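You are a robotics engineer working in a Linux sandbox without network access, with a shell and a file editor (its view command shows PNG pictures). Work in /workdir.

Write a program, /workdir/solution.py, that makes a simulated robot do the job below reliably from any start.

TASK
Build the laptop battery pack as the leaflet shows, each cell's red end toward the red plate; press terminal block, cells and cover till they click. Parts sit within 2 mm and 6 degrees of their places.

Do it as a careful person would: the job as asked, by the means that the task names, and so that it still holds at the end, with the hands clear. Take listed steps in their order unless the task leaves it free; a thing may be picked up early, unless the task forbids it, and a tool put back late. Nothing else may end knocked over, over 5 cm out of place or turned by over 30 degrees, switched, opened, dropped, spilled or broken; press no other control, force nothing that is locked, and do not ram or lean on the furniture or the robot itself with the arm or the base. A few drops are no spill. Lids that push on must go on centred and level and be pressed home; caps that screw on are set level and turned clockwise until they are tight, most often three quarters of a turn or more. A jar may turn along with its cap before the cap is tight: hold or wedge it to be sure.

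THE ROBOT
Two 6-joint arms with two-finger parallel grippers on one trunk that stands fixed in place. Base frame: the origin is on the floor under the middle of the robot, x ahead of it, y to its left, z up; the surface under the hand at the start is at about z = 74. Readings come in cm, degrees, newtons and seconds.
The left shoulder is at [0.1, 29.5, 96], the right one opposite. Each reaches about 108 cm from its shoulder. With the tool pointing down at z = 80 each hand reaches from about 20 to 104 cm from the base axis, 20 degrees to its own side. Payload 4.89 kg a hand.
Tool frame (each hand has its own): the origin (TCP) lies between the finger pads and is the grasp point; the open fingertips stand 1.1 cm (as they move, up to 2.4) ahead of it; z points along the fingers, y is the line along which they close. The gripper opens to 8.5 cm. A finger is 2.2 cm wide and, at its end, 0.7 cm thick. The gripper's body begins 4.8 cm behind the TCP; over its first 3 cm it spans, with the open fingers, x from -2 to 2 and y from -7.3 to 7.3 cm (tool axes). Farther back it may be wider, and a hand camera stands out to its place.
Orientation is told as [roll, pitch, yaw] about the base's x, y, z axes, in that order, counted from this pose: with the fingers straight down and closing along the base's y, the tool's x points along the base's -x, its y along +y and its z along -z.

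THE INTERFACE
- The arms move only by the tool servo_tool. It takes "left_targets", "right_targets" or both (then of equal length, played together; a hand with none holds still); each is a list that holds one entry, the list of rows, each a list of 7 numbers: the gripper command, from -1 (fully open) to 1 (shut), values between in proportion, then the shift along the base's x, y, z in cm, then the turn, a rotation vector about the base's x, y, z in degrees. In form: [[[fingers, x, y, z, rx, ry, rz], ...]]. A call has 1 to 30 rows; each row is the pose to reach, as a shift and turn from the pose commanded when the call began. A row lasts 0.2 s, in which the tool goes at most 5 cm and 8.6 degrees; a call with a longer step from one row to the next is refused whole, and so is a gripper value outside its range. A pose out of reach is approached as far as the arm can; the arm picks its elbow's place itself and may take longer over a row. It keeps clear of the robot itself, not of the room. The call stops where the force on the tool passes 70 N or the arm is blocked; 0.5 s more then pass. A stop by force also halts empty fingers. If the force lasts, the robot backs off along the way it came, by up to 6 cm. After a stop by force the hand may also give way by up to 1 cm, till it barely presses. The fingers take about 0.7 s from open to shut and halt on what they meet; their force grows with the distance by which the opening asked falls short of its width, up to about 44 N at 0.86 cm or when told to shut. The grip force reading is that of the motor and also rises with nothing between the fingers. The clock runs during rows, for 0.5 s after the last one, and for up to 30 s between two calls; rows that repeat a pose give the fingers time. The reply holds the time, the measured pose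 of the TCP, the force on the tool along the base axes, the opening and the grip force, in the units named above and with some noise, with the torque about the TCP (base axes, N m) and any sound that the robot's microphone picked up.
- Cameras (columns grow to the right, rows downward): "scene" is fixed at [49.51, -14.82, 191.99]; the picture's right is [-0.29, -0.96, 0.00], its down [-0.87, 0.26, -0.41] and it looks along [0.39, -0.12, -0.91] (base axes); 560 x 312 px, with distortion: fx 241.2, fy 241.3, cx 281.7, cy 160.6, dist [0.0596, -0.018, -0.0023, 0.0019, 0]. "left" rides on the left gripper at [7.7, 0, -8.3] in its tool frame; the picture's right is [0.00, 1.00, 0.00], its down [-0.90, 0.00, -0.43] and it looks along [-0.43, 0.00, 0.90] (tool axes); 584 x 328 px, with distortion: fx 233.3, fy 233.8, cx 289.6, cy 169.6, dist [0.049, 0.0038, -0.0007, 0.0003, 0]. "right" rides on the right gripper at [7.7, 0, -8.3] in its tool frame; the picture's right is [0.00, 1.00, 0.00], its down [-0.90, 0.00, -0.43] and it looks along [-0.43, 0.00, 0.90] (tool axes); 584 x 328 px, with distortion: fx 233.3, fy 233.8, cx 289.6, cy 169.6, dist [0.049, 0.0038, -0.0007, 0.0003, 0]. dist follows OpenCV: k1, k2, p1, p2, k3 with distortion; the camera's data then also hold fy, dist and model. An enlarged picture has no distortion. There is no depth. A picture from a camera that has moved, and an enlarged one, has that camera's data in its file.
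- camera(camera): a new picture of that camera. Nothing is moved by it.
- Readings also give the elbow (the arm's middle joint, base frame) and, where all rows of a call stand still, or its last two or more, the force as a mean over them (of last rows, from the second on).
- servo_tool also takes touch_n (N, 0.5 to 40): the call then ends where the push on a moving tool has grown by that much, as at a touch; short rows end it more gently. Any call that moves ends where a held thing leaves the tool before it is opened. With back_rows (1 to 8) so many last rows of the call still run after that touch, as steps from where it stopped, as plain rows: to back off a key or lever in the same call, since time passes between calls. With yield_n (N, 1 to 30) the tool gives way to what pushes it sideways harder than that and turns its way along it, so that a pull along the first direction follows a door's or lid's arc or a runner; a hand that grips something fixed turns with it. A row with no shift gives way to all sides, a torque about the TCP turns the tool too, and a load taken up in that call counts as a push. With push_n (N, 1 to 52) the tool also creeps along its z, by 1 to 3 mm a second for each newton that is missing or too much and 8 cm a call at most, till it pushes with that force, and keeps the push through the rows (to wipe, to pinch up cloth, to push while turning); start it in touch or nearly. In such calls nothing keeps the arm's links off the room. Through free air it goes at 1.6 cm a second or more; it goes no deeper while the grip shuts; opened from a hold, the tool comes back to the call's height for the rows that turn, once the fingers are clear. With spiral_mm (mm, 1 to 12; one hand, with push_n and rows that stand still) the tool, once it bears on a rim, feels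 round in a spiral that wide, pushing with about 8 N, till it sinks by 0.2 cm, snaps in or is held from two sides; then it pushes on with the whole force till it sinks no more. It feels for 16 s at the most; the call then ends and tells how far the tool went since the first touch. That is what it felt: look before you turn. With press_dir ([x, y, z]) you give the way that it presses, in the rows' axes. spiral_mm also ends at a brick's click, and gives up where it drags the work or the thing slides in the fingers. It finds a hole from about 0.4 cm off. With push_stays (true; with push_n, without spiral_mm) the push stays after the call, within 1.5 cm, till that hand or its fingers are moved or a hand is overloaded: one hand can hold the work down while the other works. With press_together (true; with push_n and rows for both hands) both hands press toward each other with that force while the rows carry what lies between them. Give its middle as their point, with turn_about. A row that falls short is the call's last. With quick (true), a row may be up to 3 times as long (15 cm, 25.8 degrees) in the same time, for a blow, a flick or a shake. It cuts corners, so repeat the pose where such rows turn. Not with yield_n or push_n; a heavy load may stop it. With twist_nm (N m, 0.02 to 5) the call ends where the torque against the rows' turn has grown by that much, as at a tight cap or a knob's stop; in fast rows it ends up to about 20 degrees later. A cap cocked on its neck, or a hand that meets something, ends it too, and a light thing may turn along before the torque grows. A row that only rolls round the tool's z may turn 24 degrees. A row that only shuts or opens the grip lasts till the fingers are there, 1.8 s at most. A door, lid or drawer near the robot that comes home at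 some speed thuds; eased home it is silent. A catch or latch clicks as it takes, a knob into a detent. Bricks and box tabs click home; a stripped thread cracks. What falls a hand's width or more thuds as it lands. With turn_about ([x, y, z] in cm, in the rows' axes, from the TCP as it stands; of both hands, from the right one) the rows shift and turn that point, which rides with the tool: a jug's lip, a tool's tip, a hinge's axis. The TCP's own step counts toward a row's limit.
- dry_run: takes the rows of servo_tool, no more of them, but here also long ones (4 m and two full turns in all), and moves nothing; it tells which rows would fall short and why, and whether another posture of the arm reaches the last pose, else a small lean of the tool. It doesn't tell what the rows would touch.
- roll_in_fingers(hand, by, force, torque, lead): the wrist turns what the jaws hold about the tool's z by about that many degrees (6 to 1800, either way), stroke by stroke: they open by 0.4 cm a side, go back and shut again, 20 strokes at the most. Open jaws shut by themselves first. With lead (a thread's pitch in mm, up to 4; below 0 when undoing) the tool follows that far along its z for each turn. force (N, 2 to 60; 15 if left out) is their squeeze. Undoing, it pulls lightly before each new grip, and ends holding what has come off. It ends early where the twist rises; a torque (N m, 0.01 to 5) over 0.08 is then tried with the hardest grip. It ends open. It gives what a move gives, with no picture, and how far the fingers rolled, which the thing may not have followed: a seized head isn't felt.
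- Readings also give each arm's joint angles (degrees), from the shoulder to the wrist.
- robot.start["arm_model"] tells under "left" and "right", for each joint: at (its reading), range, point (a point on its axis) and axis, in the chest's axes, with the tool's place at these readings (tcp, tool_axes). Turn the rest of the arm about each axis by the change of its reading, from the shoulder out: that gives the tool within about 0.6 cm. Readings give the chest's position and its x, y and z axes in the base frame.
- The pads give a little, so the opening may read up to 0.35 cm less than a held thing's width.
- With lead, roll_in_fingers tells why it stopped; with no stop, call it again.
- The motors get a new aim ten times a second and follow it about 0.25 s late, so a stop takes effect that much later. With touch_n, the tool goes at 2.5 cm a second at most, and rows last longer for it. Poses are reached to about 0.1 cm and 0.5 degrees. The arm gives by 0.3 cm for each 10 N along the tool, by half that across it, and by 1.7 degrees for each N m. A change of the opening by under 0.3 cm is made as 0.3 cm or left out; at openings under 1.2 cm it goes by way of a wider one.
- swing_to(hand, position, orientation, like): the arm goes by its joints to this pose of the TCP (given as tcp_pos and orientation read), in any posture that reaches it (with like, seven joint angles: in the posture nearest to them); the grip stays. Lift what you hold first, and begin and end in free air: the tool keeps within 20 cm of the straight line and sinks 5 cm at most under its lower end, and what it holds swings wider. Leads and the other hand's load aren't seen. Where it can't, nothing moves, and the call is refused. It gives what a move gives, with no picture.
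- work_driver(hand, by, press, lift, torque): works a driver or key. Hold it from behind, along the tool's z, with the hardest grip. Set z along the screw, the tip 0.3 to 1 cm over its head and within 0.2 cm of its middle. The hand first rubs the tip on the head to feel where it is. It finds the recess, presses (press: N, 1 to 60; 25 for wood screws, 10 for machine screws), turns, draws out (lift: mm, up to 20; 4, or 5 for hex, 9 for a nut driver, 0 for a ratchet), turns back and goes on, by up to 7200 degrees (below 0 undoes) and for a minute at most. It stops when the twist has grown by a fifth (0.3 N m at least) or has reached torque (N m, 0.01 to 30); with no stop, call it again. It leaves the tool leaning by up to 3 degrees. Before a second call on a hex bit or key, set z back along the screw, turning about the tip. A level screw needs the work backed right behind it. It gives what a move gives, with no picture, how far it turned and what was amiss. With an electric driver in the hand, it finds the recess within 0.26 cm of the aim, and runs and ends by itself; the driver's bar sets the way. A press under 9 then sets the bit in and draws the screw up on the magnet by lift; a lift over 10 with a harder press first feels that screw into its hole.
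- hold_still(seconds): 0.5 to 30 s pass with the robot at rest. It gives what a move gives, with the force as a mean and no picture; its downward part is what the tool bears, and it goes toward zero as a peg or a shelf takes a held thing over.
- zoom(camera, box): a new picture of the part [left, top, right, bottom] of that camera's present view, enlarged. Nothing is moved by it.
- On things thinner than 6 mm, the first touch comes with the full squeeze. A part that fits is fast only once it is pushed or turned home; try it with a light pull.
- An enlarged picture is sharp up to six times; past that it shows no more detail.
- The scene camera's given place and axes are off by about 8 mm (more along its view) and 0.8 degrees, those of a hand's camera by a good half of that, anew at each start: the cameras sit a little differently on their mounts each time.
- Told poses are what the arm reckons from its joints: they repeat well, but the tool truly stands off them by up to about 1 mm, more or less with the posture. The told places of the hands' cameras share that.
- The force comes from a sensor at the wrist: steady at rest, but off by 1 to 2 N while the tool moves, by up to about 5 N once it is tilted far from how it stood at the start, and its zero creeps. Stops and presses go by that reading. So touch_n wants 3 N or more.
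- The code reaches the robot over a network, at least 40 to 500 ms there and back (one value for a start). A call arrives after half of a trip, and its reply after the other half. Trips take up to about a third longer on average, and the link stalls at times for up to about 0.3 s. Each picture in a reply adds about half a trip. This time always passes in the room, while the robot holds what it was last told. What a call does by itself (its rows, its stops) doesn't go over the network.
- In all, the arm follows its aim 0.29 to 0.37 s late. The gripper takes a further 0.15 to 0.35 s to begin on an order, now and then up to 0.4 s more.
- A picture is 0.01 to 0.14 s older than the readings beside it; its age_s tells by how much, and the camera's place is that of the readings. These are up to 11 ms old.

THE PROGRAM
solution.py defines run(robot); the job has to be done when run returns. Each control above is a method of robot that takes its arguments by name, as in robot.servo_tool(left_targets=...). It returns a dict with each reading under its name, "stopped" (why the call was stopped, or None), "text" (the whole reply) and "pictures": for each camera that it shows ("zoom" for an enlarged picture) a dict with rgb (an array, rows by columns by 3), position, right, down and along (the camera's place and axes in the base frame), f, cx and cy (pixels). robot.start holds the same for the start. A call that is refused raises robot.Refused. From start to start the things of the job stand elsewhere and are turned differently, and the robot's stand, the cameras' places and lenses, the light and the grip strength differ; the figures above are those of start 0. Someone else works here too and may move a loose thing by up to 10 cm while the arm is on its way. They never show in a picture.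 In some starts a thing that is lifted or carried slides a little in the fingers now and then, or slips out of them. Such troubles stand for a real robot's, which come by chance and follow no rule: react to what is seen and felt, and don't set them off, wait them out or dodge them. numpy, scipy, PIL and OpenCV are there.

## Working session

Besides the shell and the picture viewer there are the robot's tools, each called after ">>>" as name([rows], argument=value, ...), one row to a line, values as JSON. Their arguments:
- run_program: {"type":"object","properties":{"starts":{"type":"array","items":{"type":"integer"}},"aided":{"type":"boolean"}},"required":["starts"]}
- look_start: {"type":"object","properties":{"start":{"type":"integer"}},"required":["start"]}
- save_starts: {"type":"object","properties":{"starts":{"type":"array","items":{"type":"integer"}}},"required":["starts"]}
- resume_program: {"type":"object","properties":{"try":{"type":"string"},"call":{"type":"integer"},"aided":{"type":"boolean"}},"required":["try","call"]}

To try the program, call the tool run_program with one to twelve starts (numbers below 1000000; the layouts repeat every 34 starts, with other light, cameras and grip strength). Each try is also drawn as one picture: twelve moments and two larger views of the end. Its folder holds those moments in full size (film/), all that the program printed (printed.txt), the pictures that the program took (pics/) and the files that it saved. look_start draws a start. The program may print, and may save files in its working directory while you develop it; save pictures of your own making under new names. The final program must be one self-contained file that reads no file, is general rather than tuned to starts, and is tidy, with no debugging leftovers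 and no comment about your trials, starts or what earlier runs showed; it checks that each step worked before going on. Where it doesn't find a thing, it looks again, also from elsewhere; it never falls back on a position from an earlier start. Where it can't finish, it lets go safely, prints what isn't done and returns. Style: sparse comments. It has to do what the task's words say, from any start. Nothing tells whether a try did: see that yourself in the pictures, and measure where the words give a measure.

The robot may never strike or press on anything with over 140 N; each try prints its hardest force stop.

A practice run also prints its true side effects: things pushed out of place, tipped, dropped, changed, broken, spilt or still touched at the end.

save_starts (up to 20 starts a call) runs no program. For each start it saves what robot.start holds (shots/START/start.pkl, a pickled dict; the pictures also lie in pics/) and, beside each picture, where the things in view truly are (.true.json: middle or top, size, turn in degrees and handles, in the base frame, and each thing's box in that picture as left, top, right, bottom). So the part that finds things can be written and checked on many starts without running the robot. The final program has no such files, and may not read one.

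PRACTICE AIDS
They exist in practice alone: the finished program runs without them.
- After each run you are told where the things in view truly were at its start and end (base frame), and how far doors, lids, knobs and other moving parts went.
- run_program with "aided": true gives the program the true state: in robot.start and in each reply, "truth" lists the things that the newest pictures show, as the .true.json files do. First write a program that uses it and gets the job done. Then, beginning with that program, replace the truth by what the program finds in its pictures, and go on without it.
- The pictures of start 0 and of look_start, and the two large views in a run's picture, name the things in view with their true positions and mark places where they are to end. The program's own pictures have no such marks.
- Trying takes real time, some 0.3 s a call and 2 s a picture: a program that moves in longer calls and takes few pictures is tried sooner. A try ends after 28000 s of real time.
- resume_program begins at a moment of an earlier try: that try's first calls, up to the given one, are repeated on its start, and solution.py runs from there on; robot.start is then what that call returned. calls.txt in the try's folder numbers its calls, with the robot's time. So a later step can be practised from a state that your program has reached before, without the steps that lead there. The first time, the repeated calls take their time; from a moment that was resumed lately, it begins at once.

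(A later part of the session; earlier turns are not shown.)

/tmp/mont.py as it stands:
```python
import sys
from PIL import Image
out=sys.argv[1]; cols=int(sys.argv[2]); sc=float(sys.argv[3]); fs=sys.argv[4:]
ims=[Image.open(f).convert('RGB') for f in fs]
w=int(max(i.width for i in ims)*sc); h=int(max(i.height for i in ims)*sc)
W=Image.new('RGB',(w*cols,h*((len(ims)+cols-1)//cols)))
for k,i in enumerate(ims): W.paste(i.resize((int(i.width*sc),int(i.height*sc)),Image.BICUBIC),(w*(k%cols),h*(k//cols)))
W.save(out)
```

View /tmp/m.png

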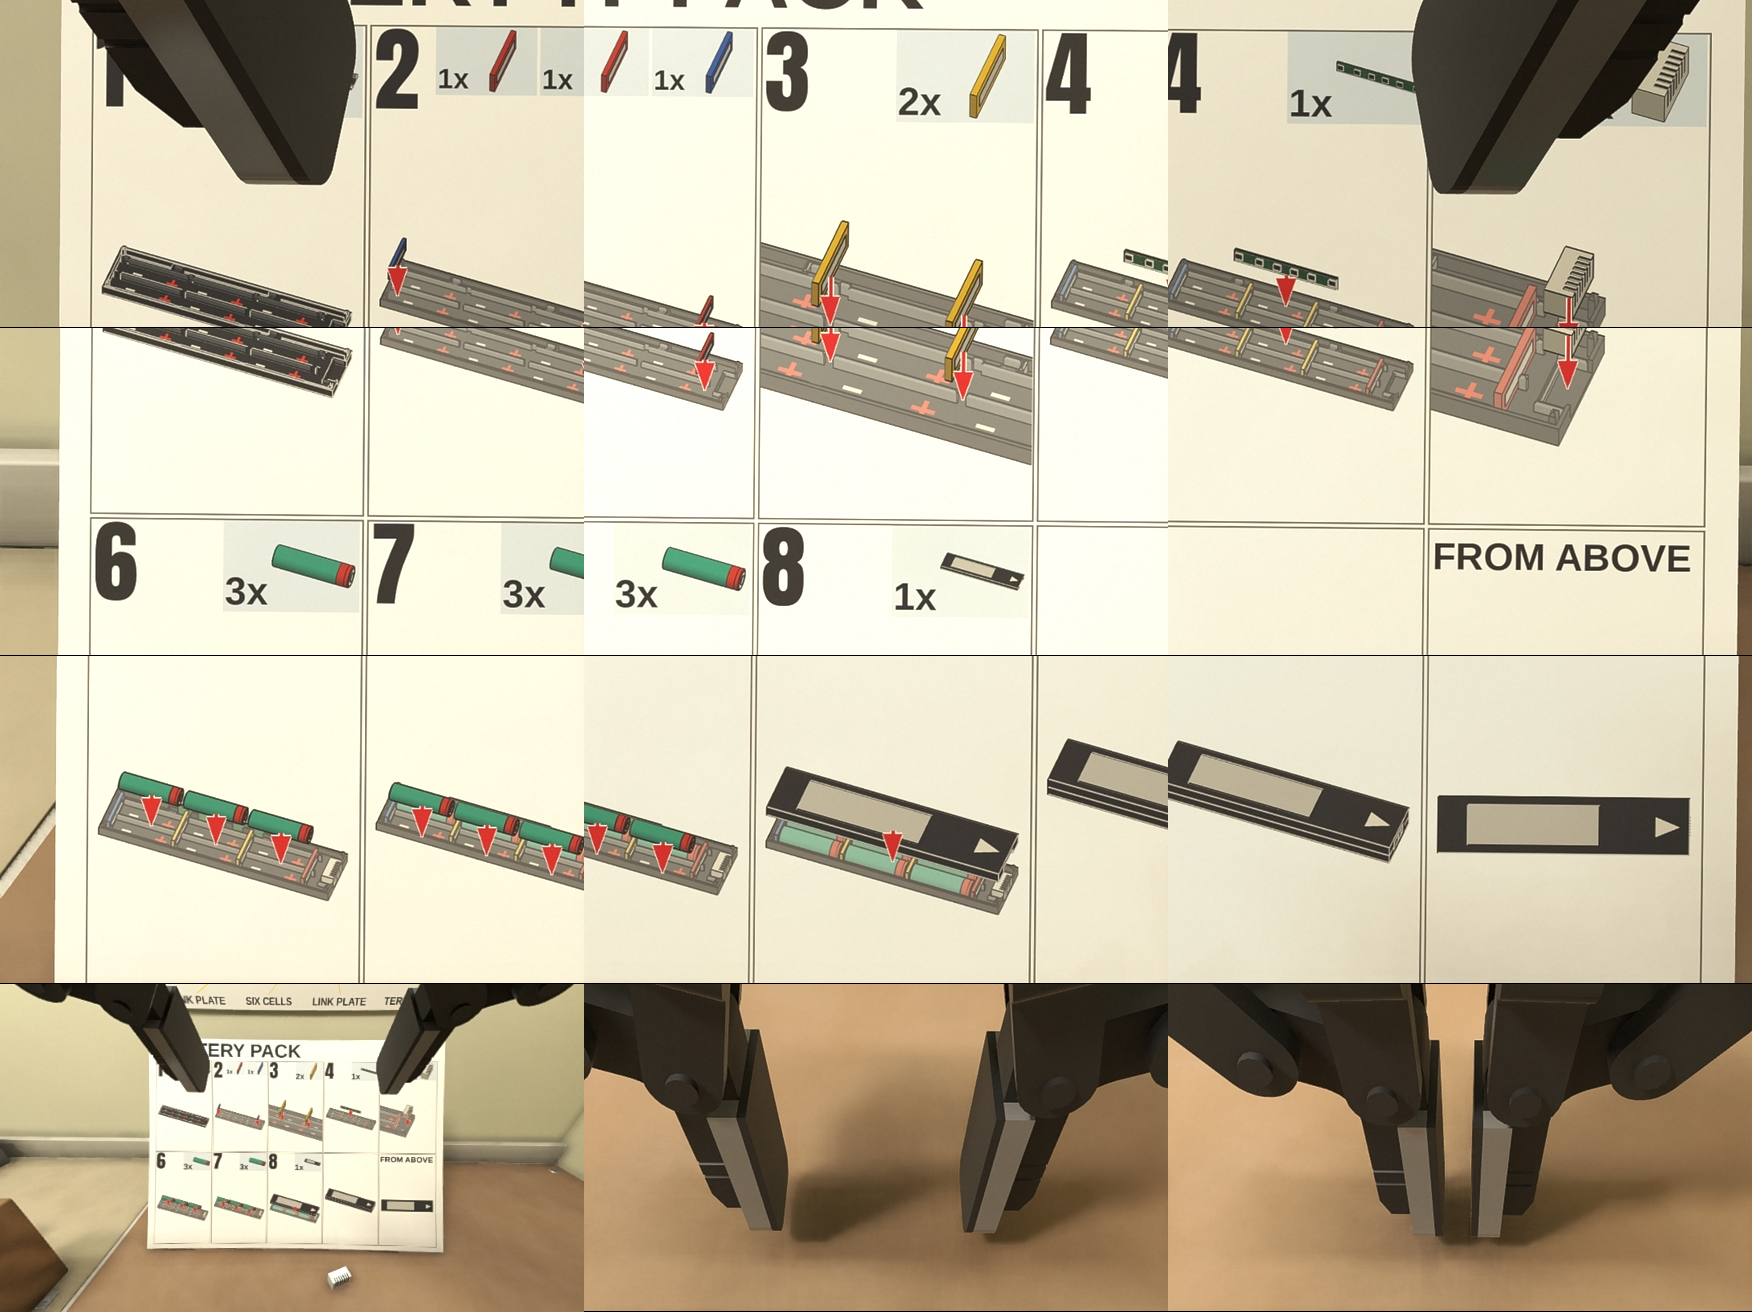

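```bash
cd /workdir; cat > dev/ba0.py <<'EOF'
import sys,glob,pickle; sys.path.insert(0,'dev')
from base import *
from scipy.optimize import least_squares
np.set_printoptions(precision=3,suppress=True,linewidth=150)
D='runs/004_start5/'
views=[]
def blobs(rgb):
    f=rgb.astype(float)
    red=(f[...,0]-np.maximum(f[...,1],f[...,2]))
    out=[]
    for kind,m in (('+',red>55),('-',f.min(2)>190)):
        n,lab,st,c=cv2.connectedComponentsWithStats(m.astype(np.uint8))
        for i in range(1,n):
            x,y,w,h,a=st[i]
            if a>60 and x>0 and y>0 and x+w<rgb.shape[1] and y+h<rgb.shape[0]-1: out.append((kind,c[i],lab==i))
    return out
def plane(pic,uv,z):
    M=np.array([pic['right'],pic['down'],pic['along']]).T
    uv=np.atleast_2d(uv)
    d=np.c_[(uv[:,0]-pic['cx'])/pic['f'],(uv[:,1]-pic['cy'])/pic['f'],np.ones(len(uv))]@M.T
    return pic['position']+d*((z-pic['position'][2])/d[:,2])[:,None]
for f in sorted(glob.glob(D+'v*.pkl')):
    pic,p,R,_=pickle.load(open(f,'rb'))
    s=''
    for k,c,m in blobs(pic['rgb']):
        P=plane(pic,c,74.6)[0]
        ys,xs=np.nonzero(m); Q=plane(pic,np.c_[xs,ys],74.6)
        sx,sy=-(P[1]+33),P[0]-67.5
        if abs(sx)<11 and abs(sy)<2.2:
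            s+=f" {k}({sx:.2f},{sy:.2f};{np.ptp(Q[:,1]):.2f}x{np.ptp(Q[:,0]):.2f})"
    print(f[-9:-4],s)
print(pic['position'],pic['right'],pic['f'],pic['cx'],p)
EOF
python3 dev/ba0.py; cd /tmp;  python3 mont.py m.png 3 1 r_v01_?.png r_v04_?.png r_v06_?.png r_v11_?.png r_v08_?.png
```

```text
v00_0  +(-6.22,-1.11;1.21x1.20) +(-6.20,1.04;1.21x1.21) -(-2.95,-1.16;0.96x0.24) -(-9.93,-1.08;0.97x0.24) -(-2.81,-0.08;2.99x0.02) -(-8.02,-0.02;5.80x0.09) -(-2.91,0.99;0.97x0.24) -(-9.92,1.08;0.97x0.24) -(-3.35,2.15;1.96x0.02)
v00_1  +(0.81,-1.21;1.23x1.20) +(-6.21,-1.12;1.21x1.20) +(0.83,0.96;1.23x1.23) +(-6.20,1.04;1.21x1.21) -(4.10,-1.25;0.94x0.24) -(-2.94,-1.16;0.96x0.24) -(4.35,-0.16;1.54x0.02) -(1.38,-0.13;1.71x0.02) -(-2.53,-0.08;3.83x0.05) -(4.13,0.92;0.94x0.24) -(-2.92,0.99;0.97x0.27) -(-2.14,2.14;4.75x0.07)
v00_2  +(7.85,-1.28;1.25x1.25) +(7.87,0.87;1.25x1.23) -(4.09,-1.25;0.96x0.22) -(4.12,0.92;0.96x0.24)
v01_0  +(-6.28,-1.04;1.26x1.23) +(-6.25,1.15;1.26x1.20) -(-2.96,-1.08;0.98x0.23) -(-10.04,-1.00;0.97x0.26) -(-10.84,0.55;1.46x0.03) -(-2.93,1.10;0.99x0.25) -(-10.03,1.19;0.98x0.25)
v01_1  +(0.81,-1.12;1.25x1.25) +(0.84,1.07;1.26x1.22) -(4.13,-1.16;0.98x0.23) -(-2.96,-1.08;0.98x0.23) -(4.17,1.02;0.98x0.25) -(-2.94,1.11;0.99x0.23)
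v01_2  +(7.91,-1.22;1.27x1.24) +(7.95,0.97;1.26x1.19) -(4.13,-1.17;0.97x0.25) -(4.16,1.01;0.98x0.25)
v02_0  +(-6.17,-0.97;1.21x1.21) +(-6.15,1.22;1.21x1.17) -(-2.86,-1.01;0.98x0.26) -(-9.93,-0.92;0.97x0.26) -(-3.02,0.53;2.42x0.02) -(-7.17,0.57;4.21x0.07) -(-2.84,1.16;0.98x0.23) -(-9.91,1.26;0.98x0.23)
v02_1  +(7.98,-1.14;1.24x1.20) +(0.90,-1.06;1.20x1.17) +(-6.16,-0.97;1.23x1.17) +(8.00,1.03;1.24x1.21) +(0.92,1.13;1.24x1.13) +(-6.15,1.22;1.21x1.17) -(4.21,-1.11;0.98x0.22) -(-2.85,-1.01;0.95x0.22) -(-0.63,0.49;5.90x0.05) -(4.24,1.08;0.97x0.23) -(-2.84,1.18;0.94x0.23)
v02_2  +(7.97,-1.16;1.24x1.20) +(0.89,-1.07;1.20x1.17) +(8.00,1.03;1.25x1.17) +(0.92,1.11;1.21x1.17) -(5.00,-1.79;3.92x0.03) -(4.21,-1.11;0.99x0.22) -(5.90,0.40;6.66x0.10) -(4.24,1.06;0.98x0.27)
v03_0  +(-6.32,-0.78;1.26x0.85) +(-6.29,1.47;1.27x0.76) -(-2.96,-0.92;0.99x0.23) -(-10.13,-0.80;0.99x0.23) -(-2.96,1.27;1.75x0.26) -(-10.12,1.39;1.25x0.26)
v03_1  +(0.84,-0.89;1.24x0.84) +(0.86,1.36;1.25x0.71) +(-6.31,1.47;1.28x0.72) -(4.18,-1.03;0.99x0.22) -(-2.99,-0.91;0.99x0.23) -(6.45,1.00;1.59x0.00) -(4.22,1.13;2.48x0.29) -(-2.42,1.23;3.78x0.30)
v03_2  +(7.97,-1.00;1.27x0.87) +(8.01,1.25;1.26x0.75) -(4.18,-1.03;0.99x0.22) -(4.57,1.11;4.22x0.29)
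v04_0  +(-6.17,-1.12;1.23x1.18) +(-6.16,1.02;1.22x1.19) -(-2.91,-1.18;0.96x0.23) -(-9.86,-1.08;0.96x0.23) -(-8.36,-0.35;6.50x0.10) -(-2.90,0.97;0.97x0.22) -(-9.86,1.05;0.96x0.24) -(-8.26,1.84;6.51x0.10)
v04_1  +(0.80,-1.21;1.23x1.18) +(-6.16,-1.13;1.21x1.18) +(0.82,0.94;1.22x1.19) +(-6.15,1.01;1.21x1.19) -(4.09,-1.26;0.96x0.23) -(-2.91,-1.17;0.96x0.26) -(5.28,-0.53;4.63x0.08) -(-1.00,-0.45;6.53x0.10) -(4.12,0.89;0.98x0.25) -(-2.90,0.97;0.96x0.27) -(4.75,1.69;3.57x0.05) -(-0.98,1.76;6.56x0.07)
v04_2  +(7.82,-1.30;1.24x1.21) +(7.85,0.85;1.25x1.22) -(4.08,-1.25;0.97x0.26) -(5.57,-0.53;5.42x0.08) -(4.10,0.89;0.97x0.25) -(5.38,1.69;1.74x0.03)
v05_0  +(0.59,0.91;1.21x1.23) +(-6.50,-1.16;1.22x1.20) +(-6.48,1.01;1.26x1.24) -(-3.20,-1.21;0.97x0.23) -(-3.17,0.96;0.97x0.25) -(-10.26,-1.11;0.96x0.24) -(-10.25,1.06;0.94x0.24)
v05_1  +(7.65,0.82;1.24x1.25) +(0.56,-1.25;1.23x1.20) +(0.58,0.91;1.22x1.21) +(-6.50,-1.17;1.23x1.21) +(-6.48,1.01;1.25x1.25) -(3.87,-1.31;0.97x0.26) -(3.89,0.86;0.96x0.26) -(-1.24,0.02;6.50x0.10) -(-3.19,-1.23;0.97x0.25) -(-3.17,0.96;0.96x0.25) -(-7.76,0.10;2.96x0.06)
v05_2  +(7.63,-1.35;1.22x1.21) +(7.66,0.81;1.24x1.23) +(0.57,-1.26;1.24x1.21) -(7.21,-0.10;4.21x0.08) -(3.88,-1.31;0.98x0.24) -(3.90,0.86;0.97x0.25)
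v06_0  +(-6.53,0.69;1.21x1.21) +(-6.54,-1.47;1.25x1.21) -(-7.30,1.84;2.02x0.01) -(-10.27,0.73;0.95x0.20) -(-10.30,-1.43;0.95x0.24)
v06_1  +(0.54,0.61;1.21x1.21) +(0.51,-1.54;1.25x1.21) -(3.84,0.57;0.94x0.24) -(3.81,-1.59;0.94x0.24) -(-0.89,1.76;4.08x0.04) -(-2.42,-0.45;2.53x0.00) -(-3.21,0.65;0.95x0.24) -(-3.22,-1.51;0.95x0.24)
v06_2  +(7.57,0.53;1.24x1.24) +(7.53,-1.63;1.24x1.20) -(3.83,0.57;0.94x0.24) -(3.80,-1.59;0.94x0.20)
v07_0  +(-6.66,0.73;1.24x1.22) +(-6.68,-1.45;1.24x1.22) -(-3.31,0.67;0.97x0.25) -(-3.36,-1.51;0.93x0.26) -(-10.47,0.79;0.92x0.22) -(-10.49,-1.41;0.98x0.25)
v07_1  +(0.47,0.62;1.21x1.20) +(0.45,-1.55;1.21x1.21) -(3.80,0.57;0.96x0.26) -(3.77,-1.61;0.96x0.26) -(-3.31,0.67;0.98x0.23) -(-3.35,-1.51;0.98x0.26)
v07_2  +(7.57,0.53;1.24x1.23) +(7.54,-1.64;1.24x1.26)
v08_0  +(0.58,-1.82;1.21x1.22) +(-6.49,0.44;1.24x1.24) +(-6.53,-1.74;1.23x1.23) -(-3.16,0.39;0.97x0.27) -(-3.60,-0.90;2.34x0.06) -(-3.19,-1.78;0.99x0.27) -(-7.93,-0.84;4.97x0.08) -(-10.28,0.48;0.98x0.26) -(-10.30,-1.70;0.97x0.26)
v08_1  +(7.64,-1.89;1.24x1.23) +(0.61,0.36;1.22x1.23) +(0.58,-1.81;1.22x1.22) +(-6.48,0.46;1.22x1.22) -(3.92,0.32;0.97x0.26) -(3.69,-0.97;2.18x0.05) -(-1.48,1.33;6.61x0.10) -(3.89,-1.86;0.97x0.27) -(-2.58,-0.90;4.24x0.09) -(-3.17,0.40;0.98x0.27) -(-3.18,-1.77;0.97x0.28)
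v08_2  +(7.67,0.28;1.22x1.23) +(7.64,-1.89;1.22x1.24) -(3.92,0.32;0.94x0.26) -(3.90,-1.86;0.98x0.27)
v09_0  +(-5.96,-1.17;1.21x1.21) +(-5.93,0.99;1.23x1.22) -(-9.69,-1.13;0.96x0.26) -(-9.66,1.03;0.96x0.26) -(-2.66,-1.22;0.95x0.25) -(-2.63,0.94;0.96x0.26)
v09_1  +(-5.95,-1.17;1.22x1.22) +(-5.93,0.99;1.24x1.21) +(1.10,-1.26;1.23x1.23) +(1.13,0.90;1.25x1.22) +(8.19,-1.35;1.28x1.22) -(-2.65,-1.22;0.98x0.25) -(-2.64,0.95;0.95x0.26) -(4.42,-1.31;0.96x0.25) -(4.44,0.86;0.95x0.26)
v09_2  +(1.14,0.92;1.24x1.24) +(8.21,-1.34;1.28x1.26) +(8.23,0.83;1.31x1.25) -(4.41,-1.30;0.98x0.24) -(4.45,0.87;0.97x0.25)
v10_0  +(-5.88,-1.41;1.20x1.20) +(-5.84,0.75;1.20x1.20) -(-8.89,-0.29;3.22x0.01) -(-9.60,-1.37;0.93x0.24) -(-9.57,0.79;0.93x0.24) -(-5.93,-0.34;2.43x0.01)
v10_1  +(1.16,-1.51;1.21x1.21) +(1.18,0.66;1.18x1.18) -(-0.71,-0.39;6.56x0.09) -(-0.83,1.84;6.13x0.08) -(-2.59,-1.45;0.97x0.24) -(-2.55,0.70;0.97x0.24) -(4.46,-1.55;0.98x0.24) -(4.48,0.62;0.95x0.24)
v10_2  +(8.23,-1.58;1.25x1.25) +(8.25,0.59;1.25x1.21) -(4.46,-1.54;0.94x0.20) -(4.49,0.63;0.94x0.24)
v11_0  +(-5.85,-1.40;1.25x1.23) +(-5.83,0.77;1.26x1.22) -(-9.61,-1.34;0.96x0.24) -(-9.57,0.82;0.96x0.25)
v11_1  +(1.24,-1.50;1.25x1.25) +(1.27,0.67;1.21x1.25) -(-2.54,-1.45;0.94x0.26) -(-2.51,0.73;0.95x0.23) -(4.57,-1.56;0.93x0.24) -(4.58,0.64;0.93x0.23)
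v11_2  +(8.39,-1.61;1.31x1.26) +(8.40,0.57;1.31x1.25) -(4.60,-1.56;0.93x0.25) -(4.60,0.63;0.93x0.26)
v12_0  +(-5.90,0.50;1.23x1.22) +(-5.94,-1.67;1.23x1.23) -(-9.03,1.50;3.01x0.04) -(-9.66,0.54;0.97x0.26) -(-9.97,-0.73;2.24x0.04) -(-9.69,-1.63;0.97x0.26) -(-6.78,-0.77;4.06x0.07) -(-2.60,0.46;0.96x0.25)
v12_1  +(-5.90,0.49;1.22x1.21) +(-5.94,-1.68;1.22x1.22) +(1.16,0.40;1.24x1.22) +(1.14,-1.77;1.23x1.24) -(-2.60,0.45;0.95x0.25) -(-2.43,-0.84;2.46x0.05) -(-2.63,-1.73;0.94x0.25) -(4.45,0.35;0.95x0.23) -(4.44,-1.83;0.98x0.26)
v12_2  +(1.17,0.40;1.25x1.23) +(1.14,-1.78;1.25x1.24) +(8.24,0.30;1.25x1.26) +(8.23,-1.87;1.25x1.25) -(4.48,0.35;0.96x0.24) -(4.46,-1.83;0.98x0.26)
[ 71.73 -28.85  95.81] [ 0.706 -0.709 -0.003] 658.6 127.5 [ 67.33 -33.16  86.26]
```

View /tmp/m.png

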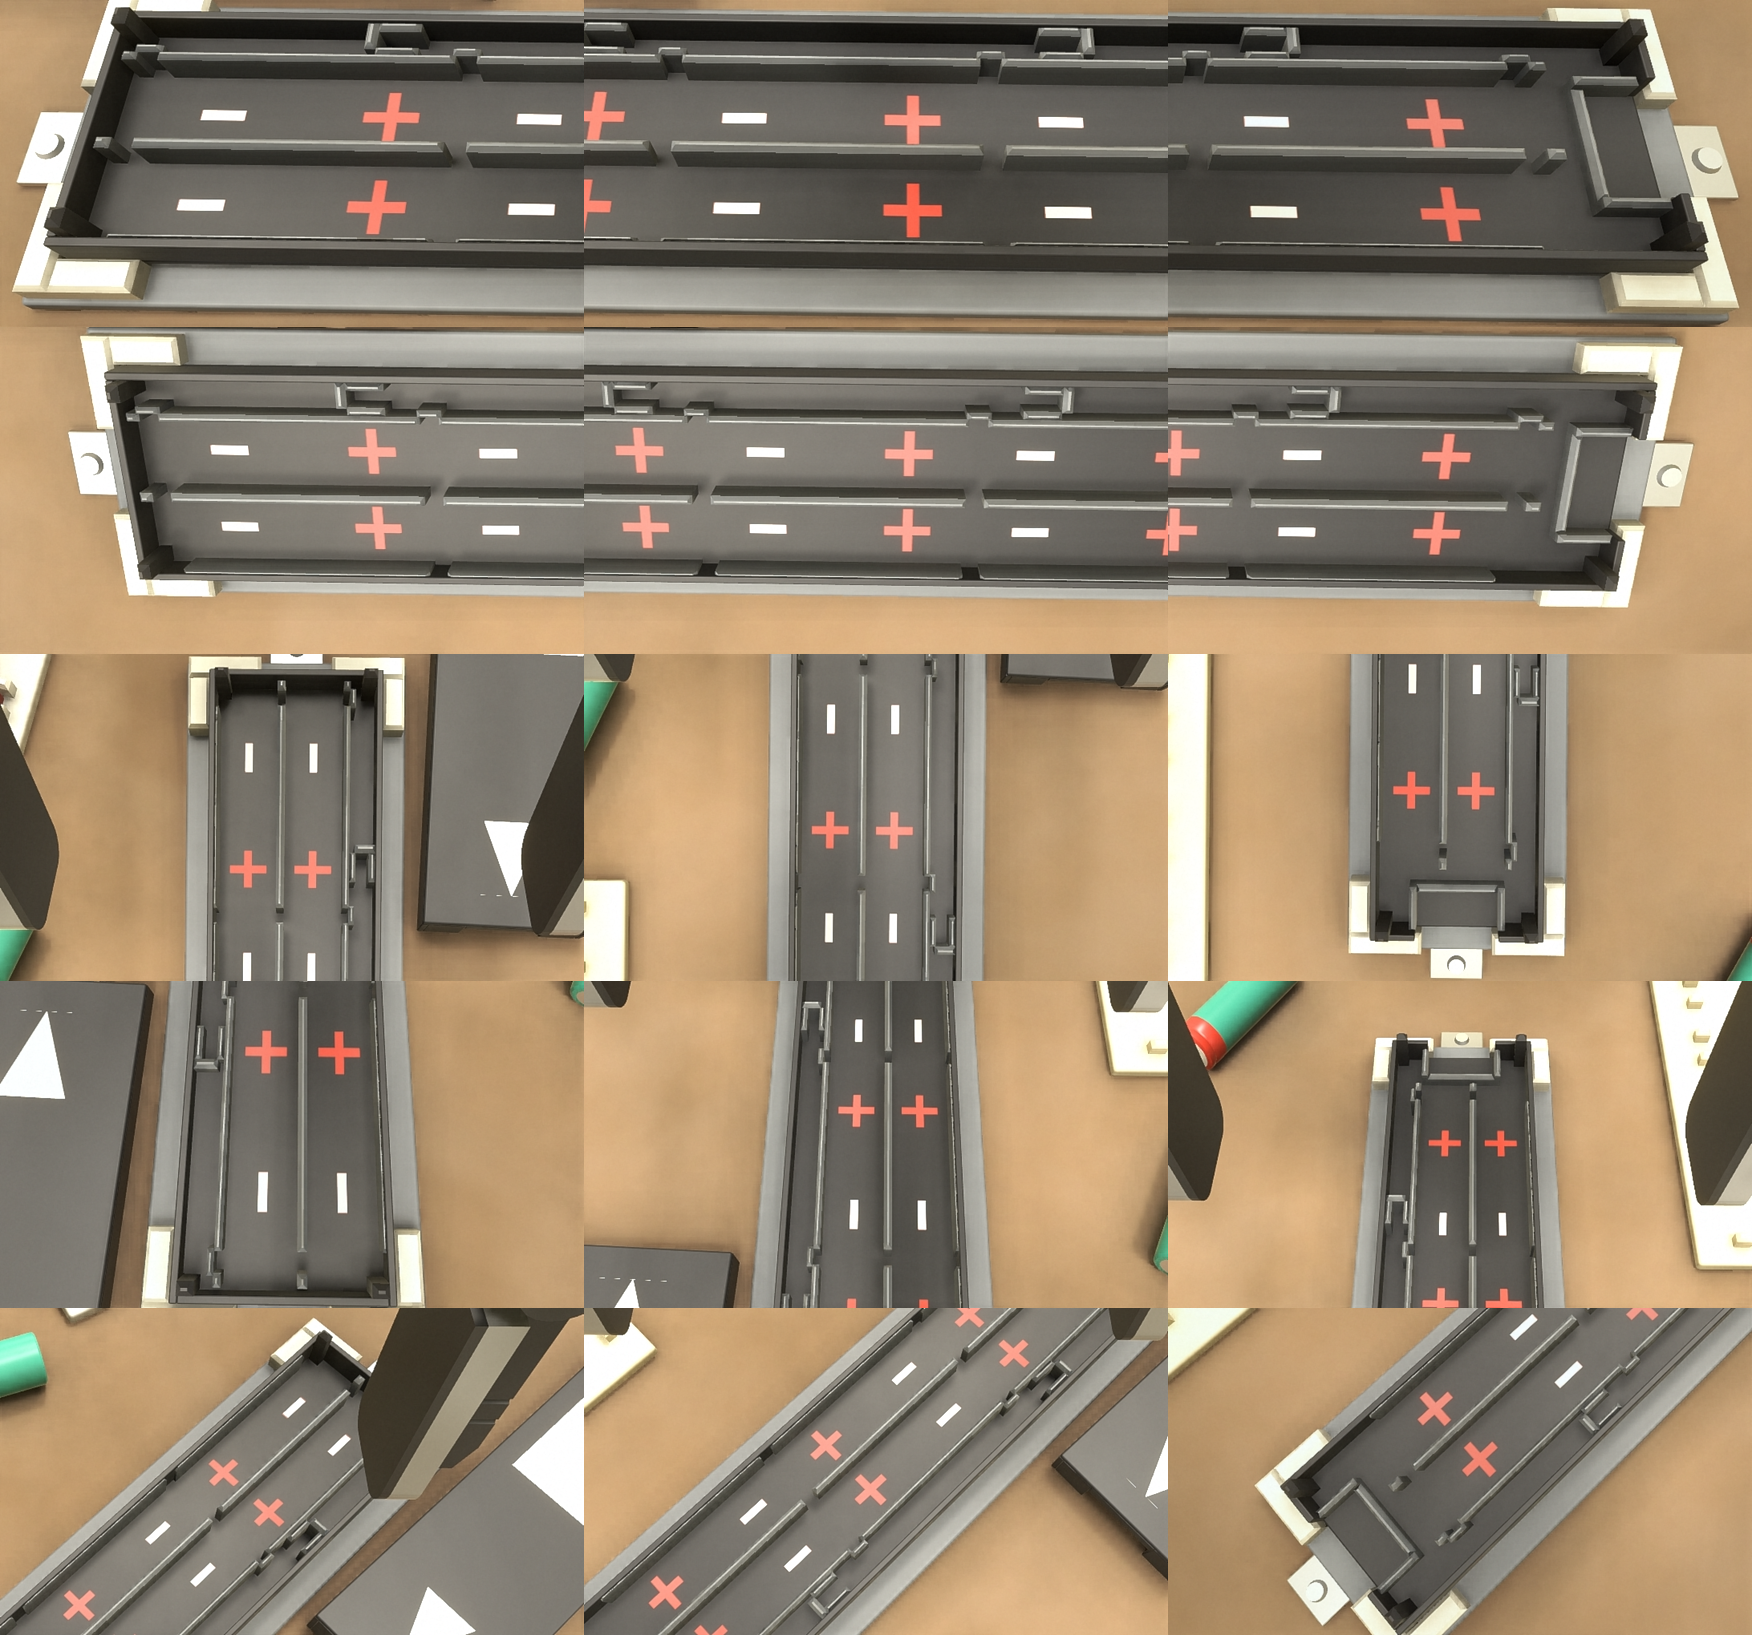

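```bash
cd /workdir; cat > dev/ba1.py <<'EOF'
import sys,glob,pickle; sys.path.insert(0,'dev')
from base import *
from scipy.optimize import least_squares
np.set_printoptions(precision=3,suppress=True,linewidth=150)
exec(open('dev/ba0.py').read().split('for f in sorted')[0].split("views=[]")[1])
D='runs/004_start5/'
nom=np.array([[x,y] for x in(-10,-6.25,-2.95,.85,4.15,7.9) for y in(-1.45,.72)])
obs=[];pics={}
for f in sorted(glob.glob(D+'v*.pkl')):
    pic,p,R,_=pickle.load(open(f,'rb'))
    M=np.array([pic['right'],pic['down'],pic['along']]).T
    if f.endswith('_1.pkl'): print(f[-9:-4],R.T@(pic['position']-p), Rot.from_matrix(R.T@M).as_euler('xyz',degrees=True))
    pics[f]=pic
    if 'v03' in f: continue
    for k,c,m in blobs(pic['rgb']):
        ys,xs=np.nonzero(m); Q=plane(pic,np.c_[xs,ys],74.6)
        P=Q.mean(0); s=np.array([-(P[1]+33),P[0]-67.5]); w,h=np.ptp(Q[:,1]),np.ptp(Q[:,0])
        if (k=='+' and 1.15<w<1.35 and 1.1<h<1.3) or (k=='-' and .9<w<1.02 and .18<h<.3):
            i=np.argmin(np.linalg.norm(nom-s,axis=1))
            if np.linalg.norm(nom[i]-s)<1:
                q=M.T@(P-pic['position']); obs.append((f,i,q[:2]/q[2]))
def cam(pic,x):
    M=np.array([pic['right'],pic['down'],pic['along']]).T
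    return pic['position']+M@x[:3], M@Rot.from_rotvec(x[3:6]).as_matrix()
def res(x):
    P=x[6:].reshape(-1,3);r=[]
    for f,i,uv in obs:
        c,M=cam(pics[f],x);q=M.T@(P[i]-c);r.append((q[:2]/q[2]-uv)*q[2])
    return np.ravel(r)
x0=np.r_[np.zeros(6),np.c_[67.5+nom[:,1],-33-nom[:,0],np.full(12,74.6)].ravel()]
s=least_squares(res,x0)
print(s.x[:3],np.degrees(s.x[3:6]),np.std(s.fun))
P=s.x[6:].reshape(-1,3);print(np.c_[-(P[:,1]+33),P[:,0]-67.5,P[:,2]])
r=s.fun.reshape(-1,2)
for k in range(13):
    m=[j for j,o in enumerate(obs) if f'v{k:02d}' in o[0]]
    if m: print(k,len(m),r[m].mean(0),r[m].std(0))
pickle.dump((s.x,obs),open('/tmp/ba.pkl','wb'))
EOF
python3 dev/ba1.py
```

```text
v00_1 [ 7.668 -0.029 -8.352] [-25.465   0.058  90.071]
v01_1 [ 7.645 -0.026 -8.373] [-25.432   0.02   90.076]
v02_1 [ 7.659 -0.023 -8.353] [-25.445  -0.018  90.113]
v03_1 [ 7.635 -0.043 -8.347] [-25.481   0.026  90.045]
v04_1 [ 7.693 -0.003 -8.342] [-25.429   0.076  90.057]
v05_1 [ 7.704 -0.035 -8.349] [-25.508   0.015  90.066]
v06_1 [ 7.741 -0.005 -8.344] [-25.49    0.048  90.094]
v07_1 [ 7.711 -0.007 -8.347] [-25.484  -0.052  90.118]
v08_1 [ 7.715 -0.003 -8.367] [-25.48   -0.007  90.038]
v09_1 [ 7.662  0.011 -8.325] [-25.52    0.019  90.078]
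v10_1 [ 7.702  0.015 -8.372] [-25.534   0.027  90.075]
v11_1 [ 7.669  0.03  -8.353] [-25.479  -0.039  90.105]
v12_1 [ 7.664  0.024 -8.379] [-25.468   0.022  90.044]
[-0.217 -0.178 -0.02 ] [ 0.362  0.49  -0.378] 0.010661188332739909
[[-9.878 -1.458 74.742]
 [-9.866  0.692 74.751]
 [-6.157 -1.472 74.741]
 [-6.148  0.678 74.746]
 [-2.88  -1.494 74.739]
 [-2.871  0.657 74.736]
 [ 0.844 -1.508 74.729]
 [ 0.854  0.642 74.737]
 [ 4.119 -1.53  74.733]
 [ 4.13   0.622 74.722]
 [ 7.847 -1.543 74.73 ]
 [ 7.855  0.608 74.727]]
0 18 [-0.007  0.002] [0.007 0.004]
1 16 [ 0.012 -0.007] [0.005 0.004]
2 22 [ 0.008 -0.001] [0.006 0.007]
4 18 [-0.018  0.005] [0.009 0.004]
5 21 [ 0.002 -0.004] [0.006 0.005]
6 14 [-0.003 -0.001] [0.004 0.006]
7 14 [0.009 0.018] [0.005 0.005]
8 19 [ 0.007 -0.013] [0.003 0.006]
9 20 [0.008 0.006] [0.004 0.004]
10 14 [ 0.003 -0.002] [0.005 0.006]
11 14 [-0.008  0.016] [0.005 0.009]
12 19 [-0.013 -0.011] [0.006 0.007]
```

```bash
cd /workdir; cat > dev/ortho.py <<'EOF'
import sys,glob,pickle; sys.path.insert(0,'dev')
from base import *
x,obs=pickle.load(open('/tmp/ba.pkl','rb'))
P=x[6:].reshape(-1,3);O=P.mean(0);ex=P[10:].mean(0)+P[8:10].mean(0)-P[:2].mean(0)-P[2:4].mean(0);ex/=np.linalg.norm(ex)
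ey=np.cross([0,0,1],ex);ey/=np.linalg.norm(ey);S=np.array([ex,ey,np.cross(ex,ey)]).T
nomm=np.array([[cx+s*1.8625,y,0] for cx in(-7,0,7) for s in(-1,1) for y in(-1.075,1.075)])
def load(n):
    f=f'runs/004_start5/{n}.pkl'
    pic=pickle.load(open(f,'rb'))[0]
    M=np.array([pic['right'],pic['down'],pic['along']]).T
    c,M=pic['position']+M@x[:3], M@Rot.from_rotvec(x[3:6]).as_matrix()
    c,M=S.T@(c-O),S.T@M
    d=[]
    for g,i,uv in obs:
        if g==f:
            r=M@np.r_[uv,1]; d.append(nomm[i]-(c-r*c[2]/r[2]))
    if d: c=c+np.mean(d,0)
    return pic,c,M
def proj(v,P):
    pic,c,M=v;q=(np.asarray(P,float)-c)@M
    return q[...,:2]/q[...,2:]*pic['f']+[pic['cx'],pic['cy']]
def ortho(n,z,x0,x1,y0,y1,s=100):
    v=load(n)
    X,Y=np.meshgrid(np.arange(x0,x1,1/s),np.arange(y1,y0,-1/s))
    uv=proj(v,np.dstack([X,Y,np.full_like(X,z)])).astype(np.float32)
    im=cv2.remap(v[0]['rgb'],uv[...,0],uv[...,1],cv2.INTER_CUBIC)
    im=(255*(im/255.)**.7).astype(np.uint8)
    for gx in np.arange(np.ceil(x0*2)/2,x1,.5):
        for gy in np.arange(np.ceil(y0*2)/2,y1,.5):
            cv2.circle(im,(int(round((gx-x0)*s)),int(round((y1-gy)*s))),1,(255,255,0) if gx%1==0 and gy%1==0 else (0,255,255),-1)
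    for gx in range(int(np.ceil(x0)),int(x1)+1): cv2.putText(im,str(gx),(int((gx-x0)*s)-8,14),0,.5,(255,0,255),1)
    for gy in range(int(np.ceil(y0)),int(y1)+1): cv2.putText(im,str(gy),(2,int((y1-gy)*s)+5),0,.5,(255,0,255),1)
    return im
if __name__=='__main__':
    z=float(sys.argv[1]);x0,x1,y0,y1=map(float,sys.argv[2:6])
    ims=[ortho(n,z,x0,x1,y0,y1) for n in sys.argv[6:]]
    Image.fromarray(np.hstack(ims)).save('/tmp/o.png')
    print(np.round((P-O)@S,3)[:4])
EOF
python3 dev/ortho.py 0.85 8 14.2 -3 4 v00_2 v01_2 v06_2
```

```text
[[-8.860e+00 -1.077e+00 -5.000e-03]
 [-8.859e+00  1.072e+00  4.000e-03]
 [-5.139e+00 -1.072e+00 -1.000e-03]
 [-5.141e+00  1.077e+00  3.000e-03]]
```

View /tmp/o.png

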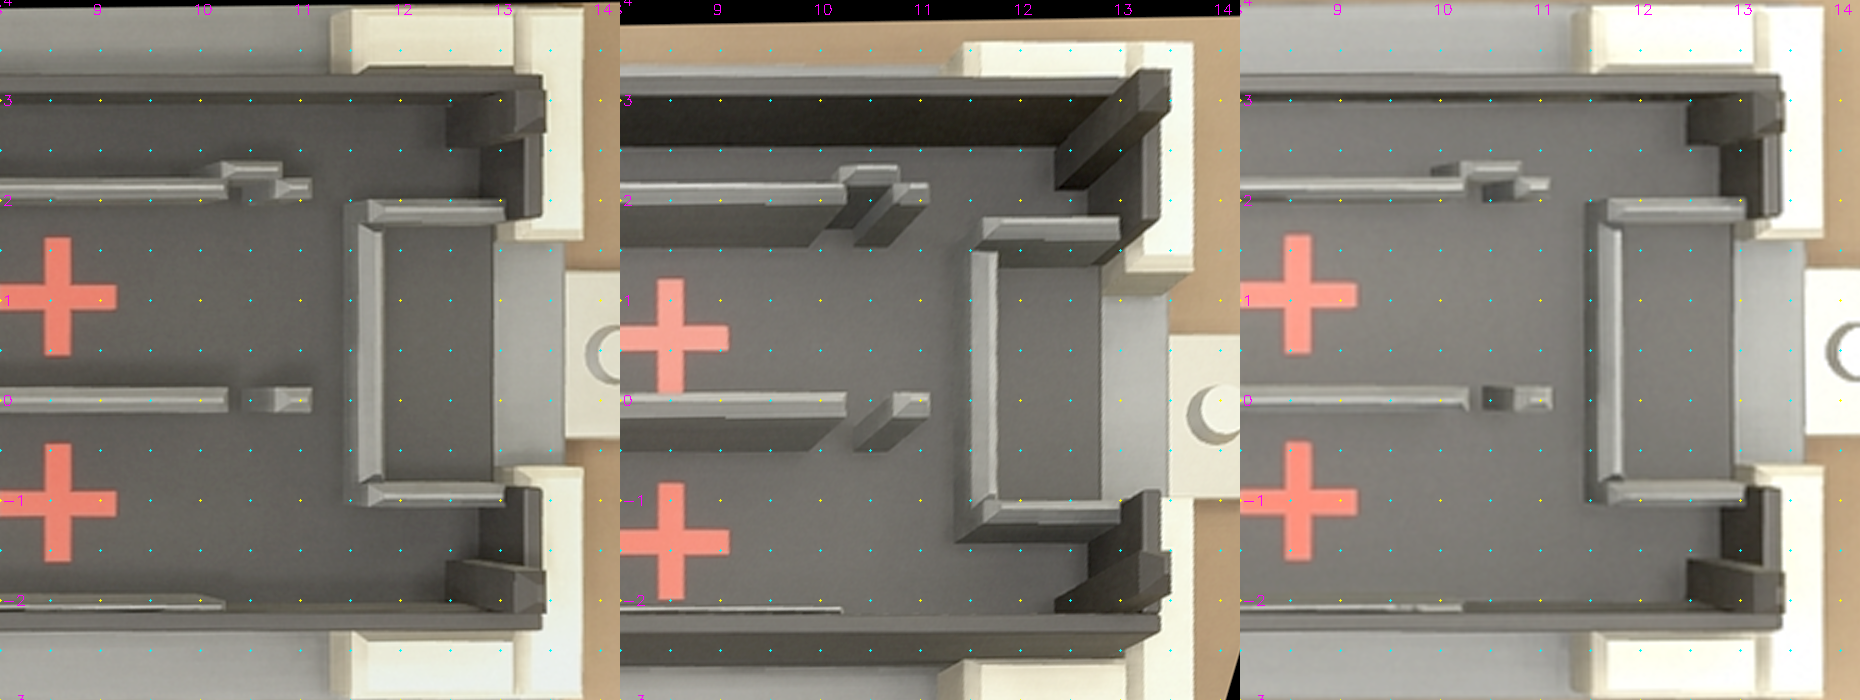

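```bash
cd /workdir; python3 dev/ortho.py 0.55 10.5 14.2 -2.5 3.5 v00_2 v01_2 v04_2 v06_2 v11_2 >/dev/null; cp /tmp/o.png /tmp/o1.png; python3 dev/ortho.py 0.8 -12 -8.3 -2.5 3.5 v00_0 v01_0 v04_0 v06_0 v11_0 >/dev/null; cp /tmp/o.png /tmp/o2.png;  python3 dev/ortho.py 0.8 -6.4 -2.7 1.2 3.5 v00_0 v01_0 v04_0 v06_0 v11_0 >/dev/null; cp /tmp/o.png /tmp/o3.png;  python3 dev/ortho.py 0.8 2.7 6.4 1.2 3.5 v00_2 v01_2 v04_2 v06_2 v11_2 >/dev/null; cp /tmp/o.png /tmp/o4.png; python3 -c "
from PIL import Image;import numpy as np
a=[np.array(Image.open(f'/tmp/o{i}.png')) for i in (1,2,3,4)];w=min(x.shape[1] for x in a)
Image.fromarray(np.vstack([x[:,:w] for x in a])).save('/tmp/o.png')"
```

```text
(no output)
```

View /tmp/o.png

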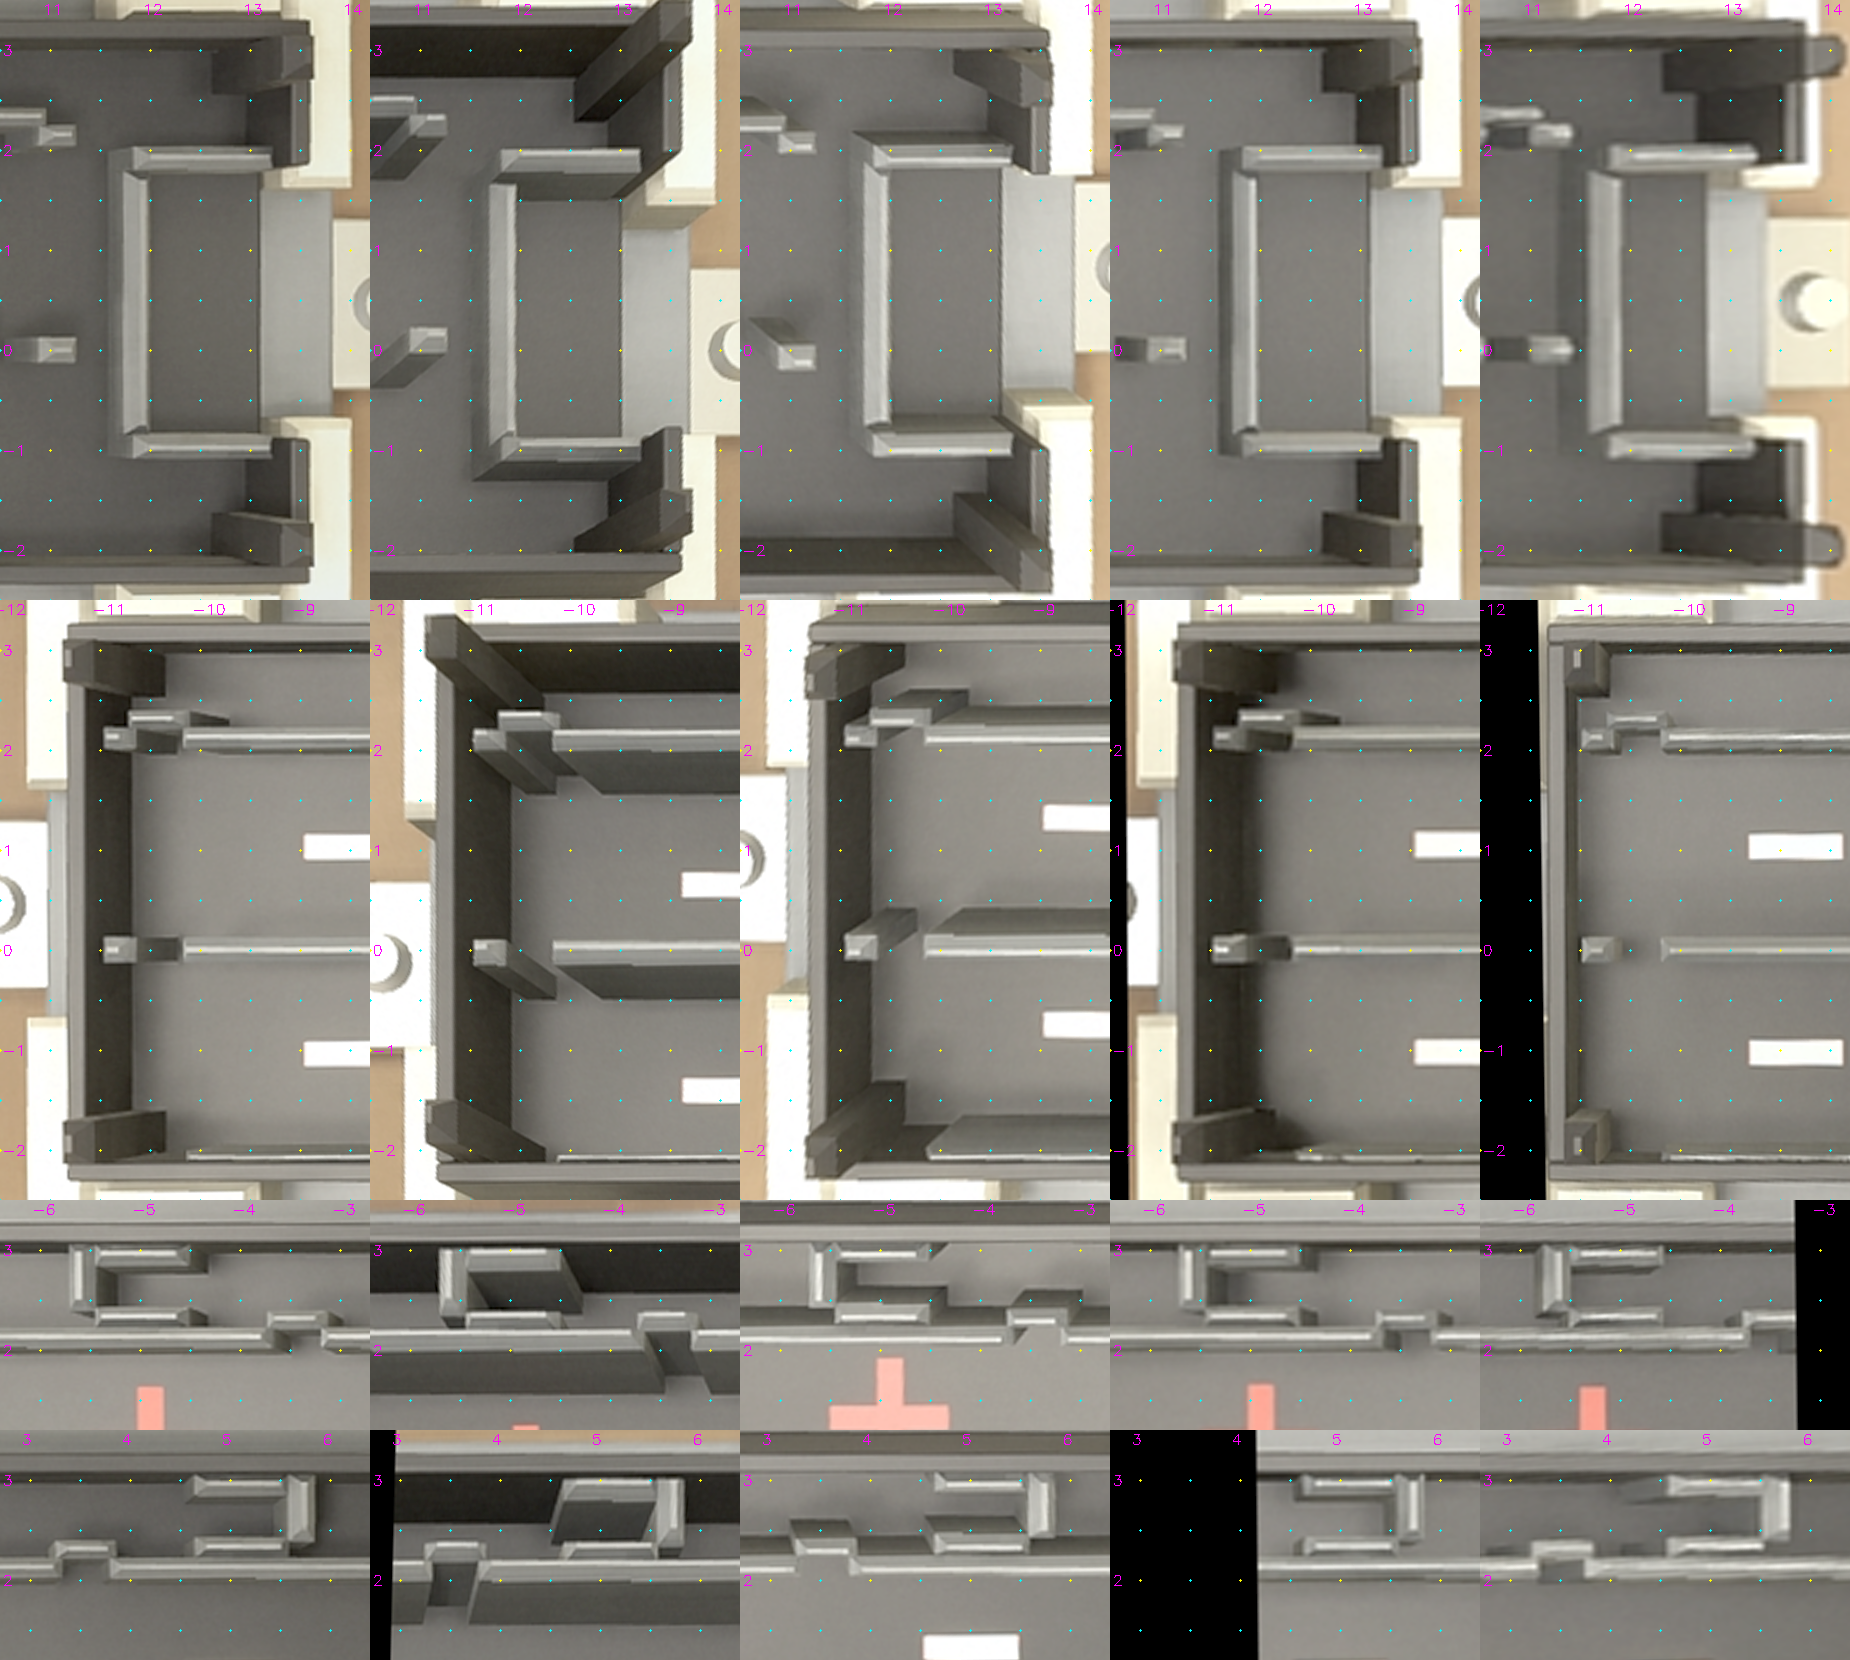

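```bash
cd /workdir; cat > dev/o2.py <<'EOF'
import sys; sys.path.insert(0,'dev')
from ortho import *
rows=[]
for cx,j in ((-10.5,0),(-3.5,1),(3.5,1),(10.5,2)):
    r=[]
    for v in ('v00','v01','v04','v06','v07','v10','v11'):
        im=ortho(f'{v}_{j}',0.70,cx-.65,cx+.65,-.35,.35,200)[:140,:260].copy()
        for d in (-.2,0,.2): im[:,130+int(d*200)][::6]=(255,0,0)
        r.append(im)
    rows.append(np.hstack(r))
r=[]
for v in ('v00','v01','v04','v06','v07','v10','v11'):
    im=ortho(f'{v}_2',0.0,11.4,13.6,-1.3,2.2,118)[:410,:259].copy(); r.append(np.pad(im,((0,0),(0,1),(0,0))))
rows.append(np.hstack(r))
Image.fromarray(np.vstack(rows)).save('/tmp/o.png')
for v in ('v00','v01','v04','v06','v07','v10','v11'): print(v,load(v+'_1')[1].round(1))
EOF
python3 dev/o2.py
```

```text
v00 [ 1.2  0.1 21.9]
v01 [ 1.3 -8.3 17.9]
v04 [ 1.2  8.2 22.6]
v06 [ 1.4  0.6 21.9]
v07 [10.7  0.7 19.7]
v10 [ 0.5  0.2 21.9]
v11 [-8.6  0.3 19.7]
```

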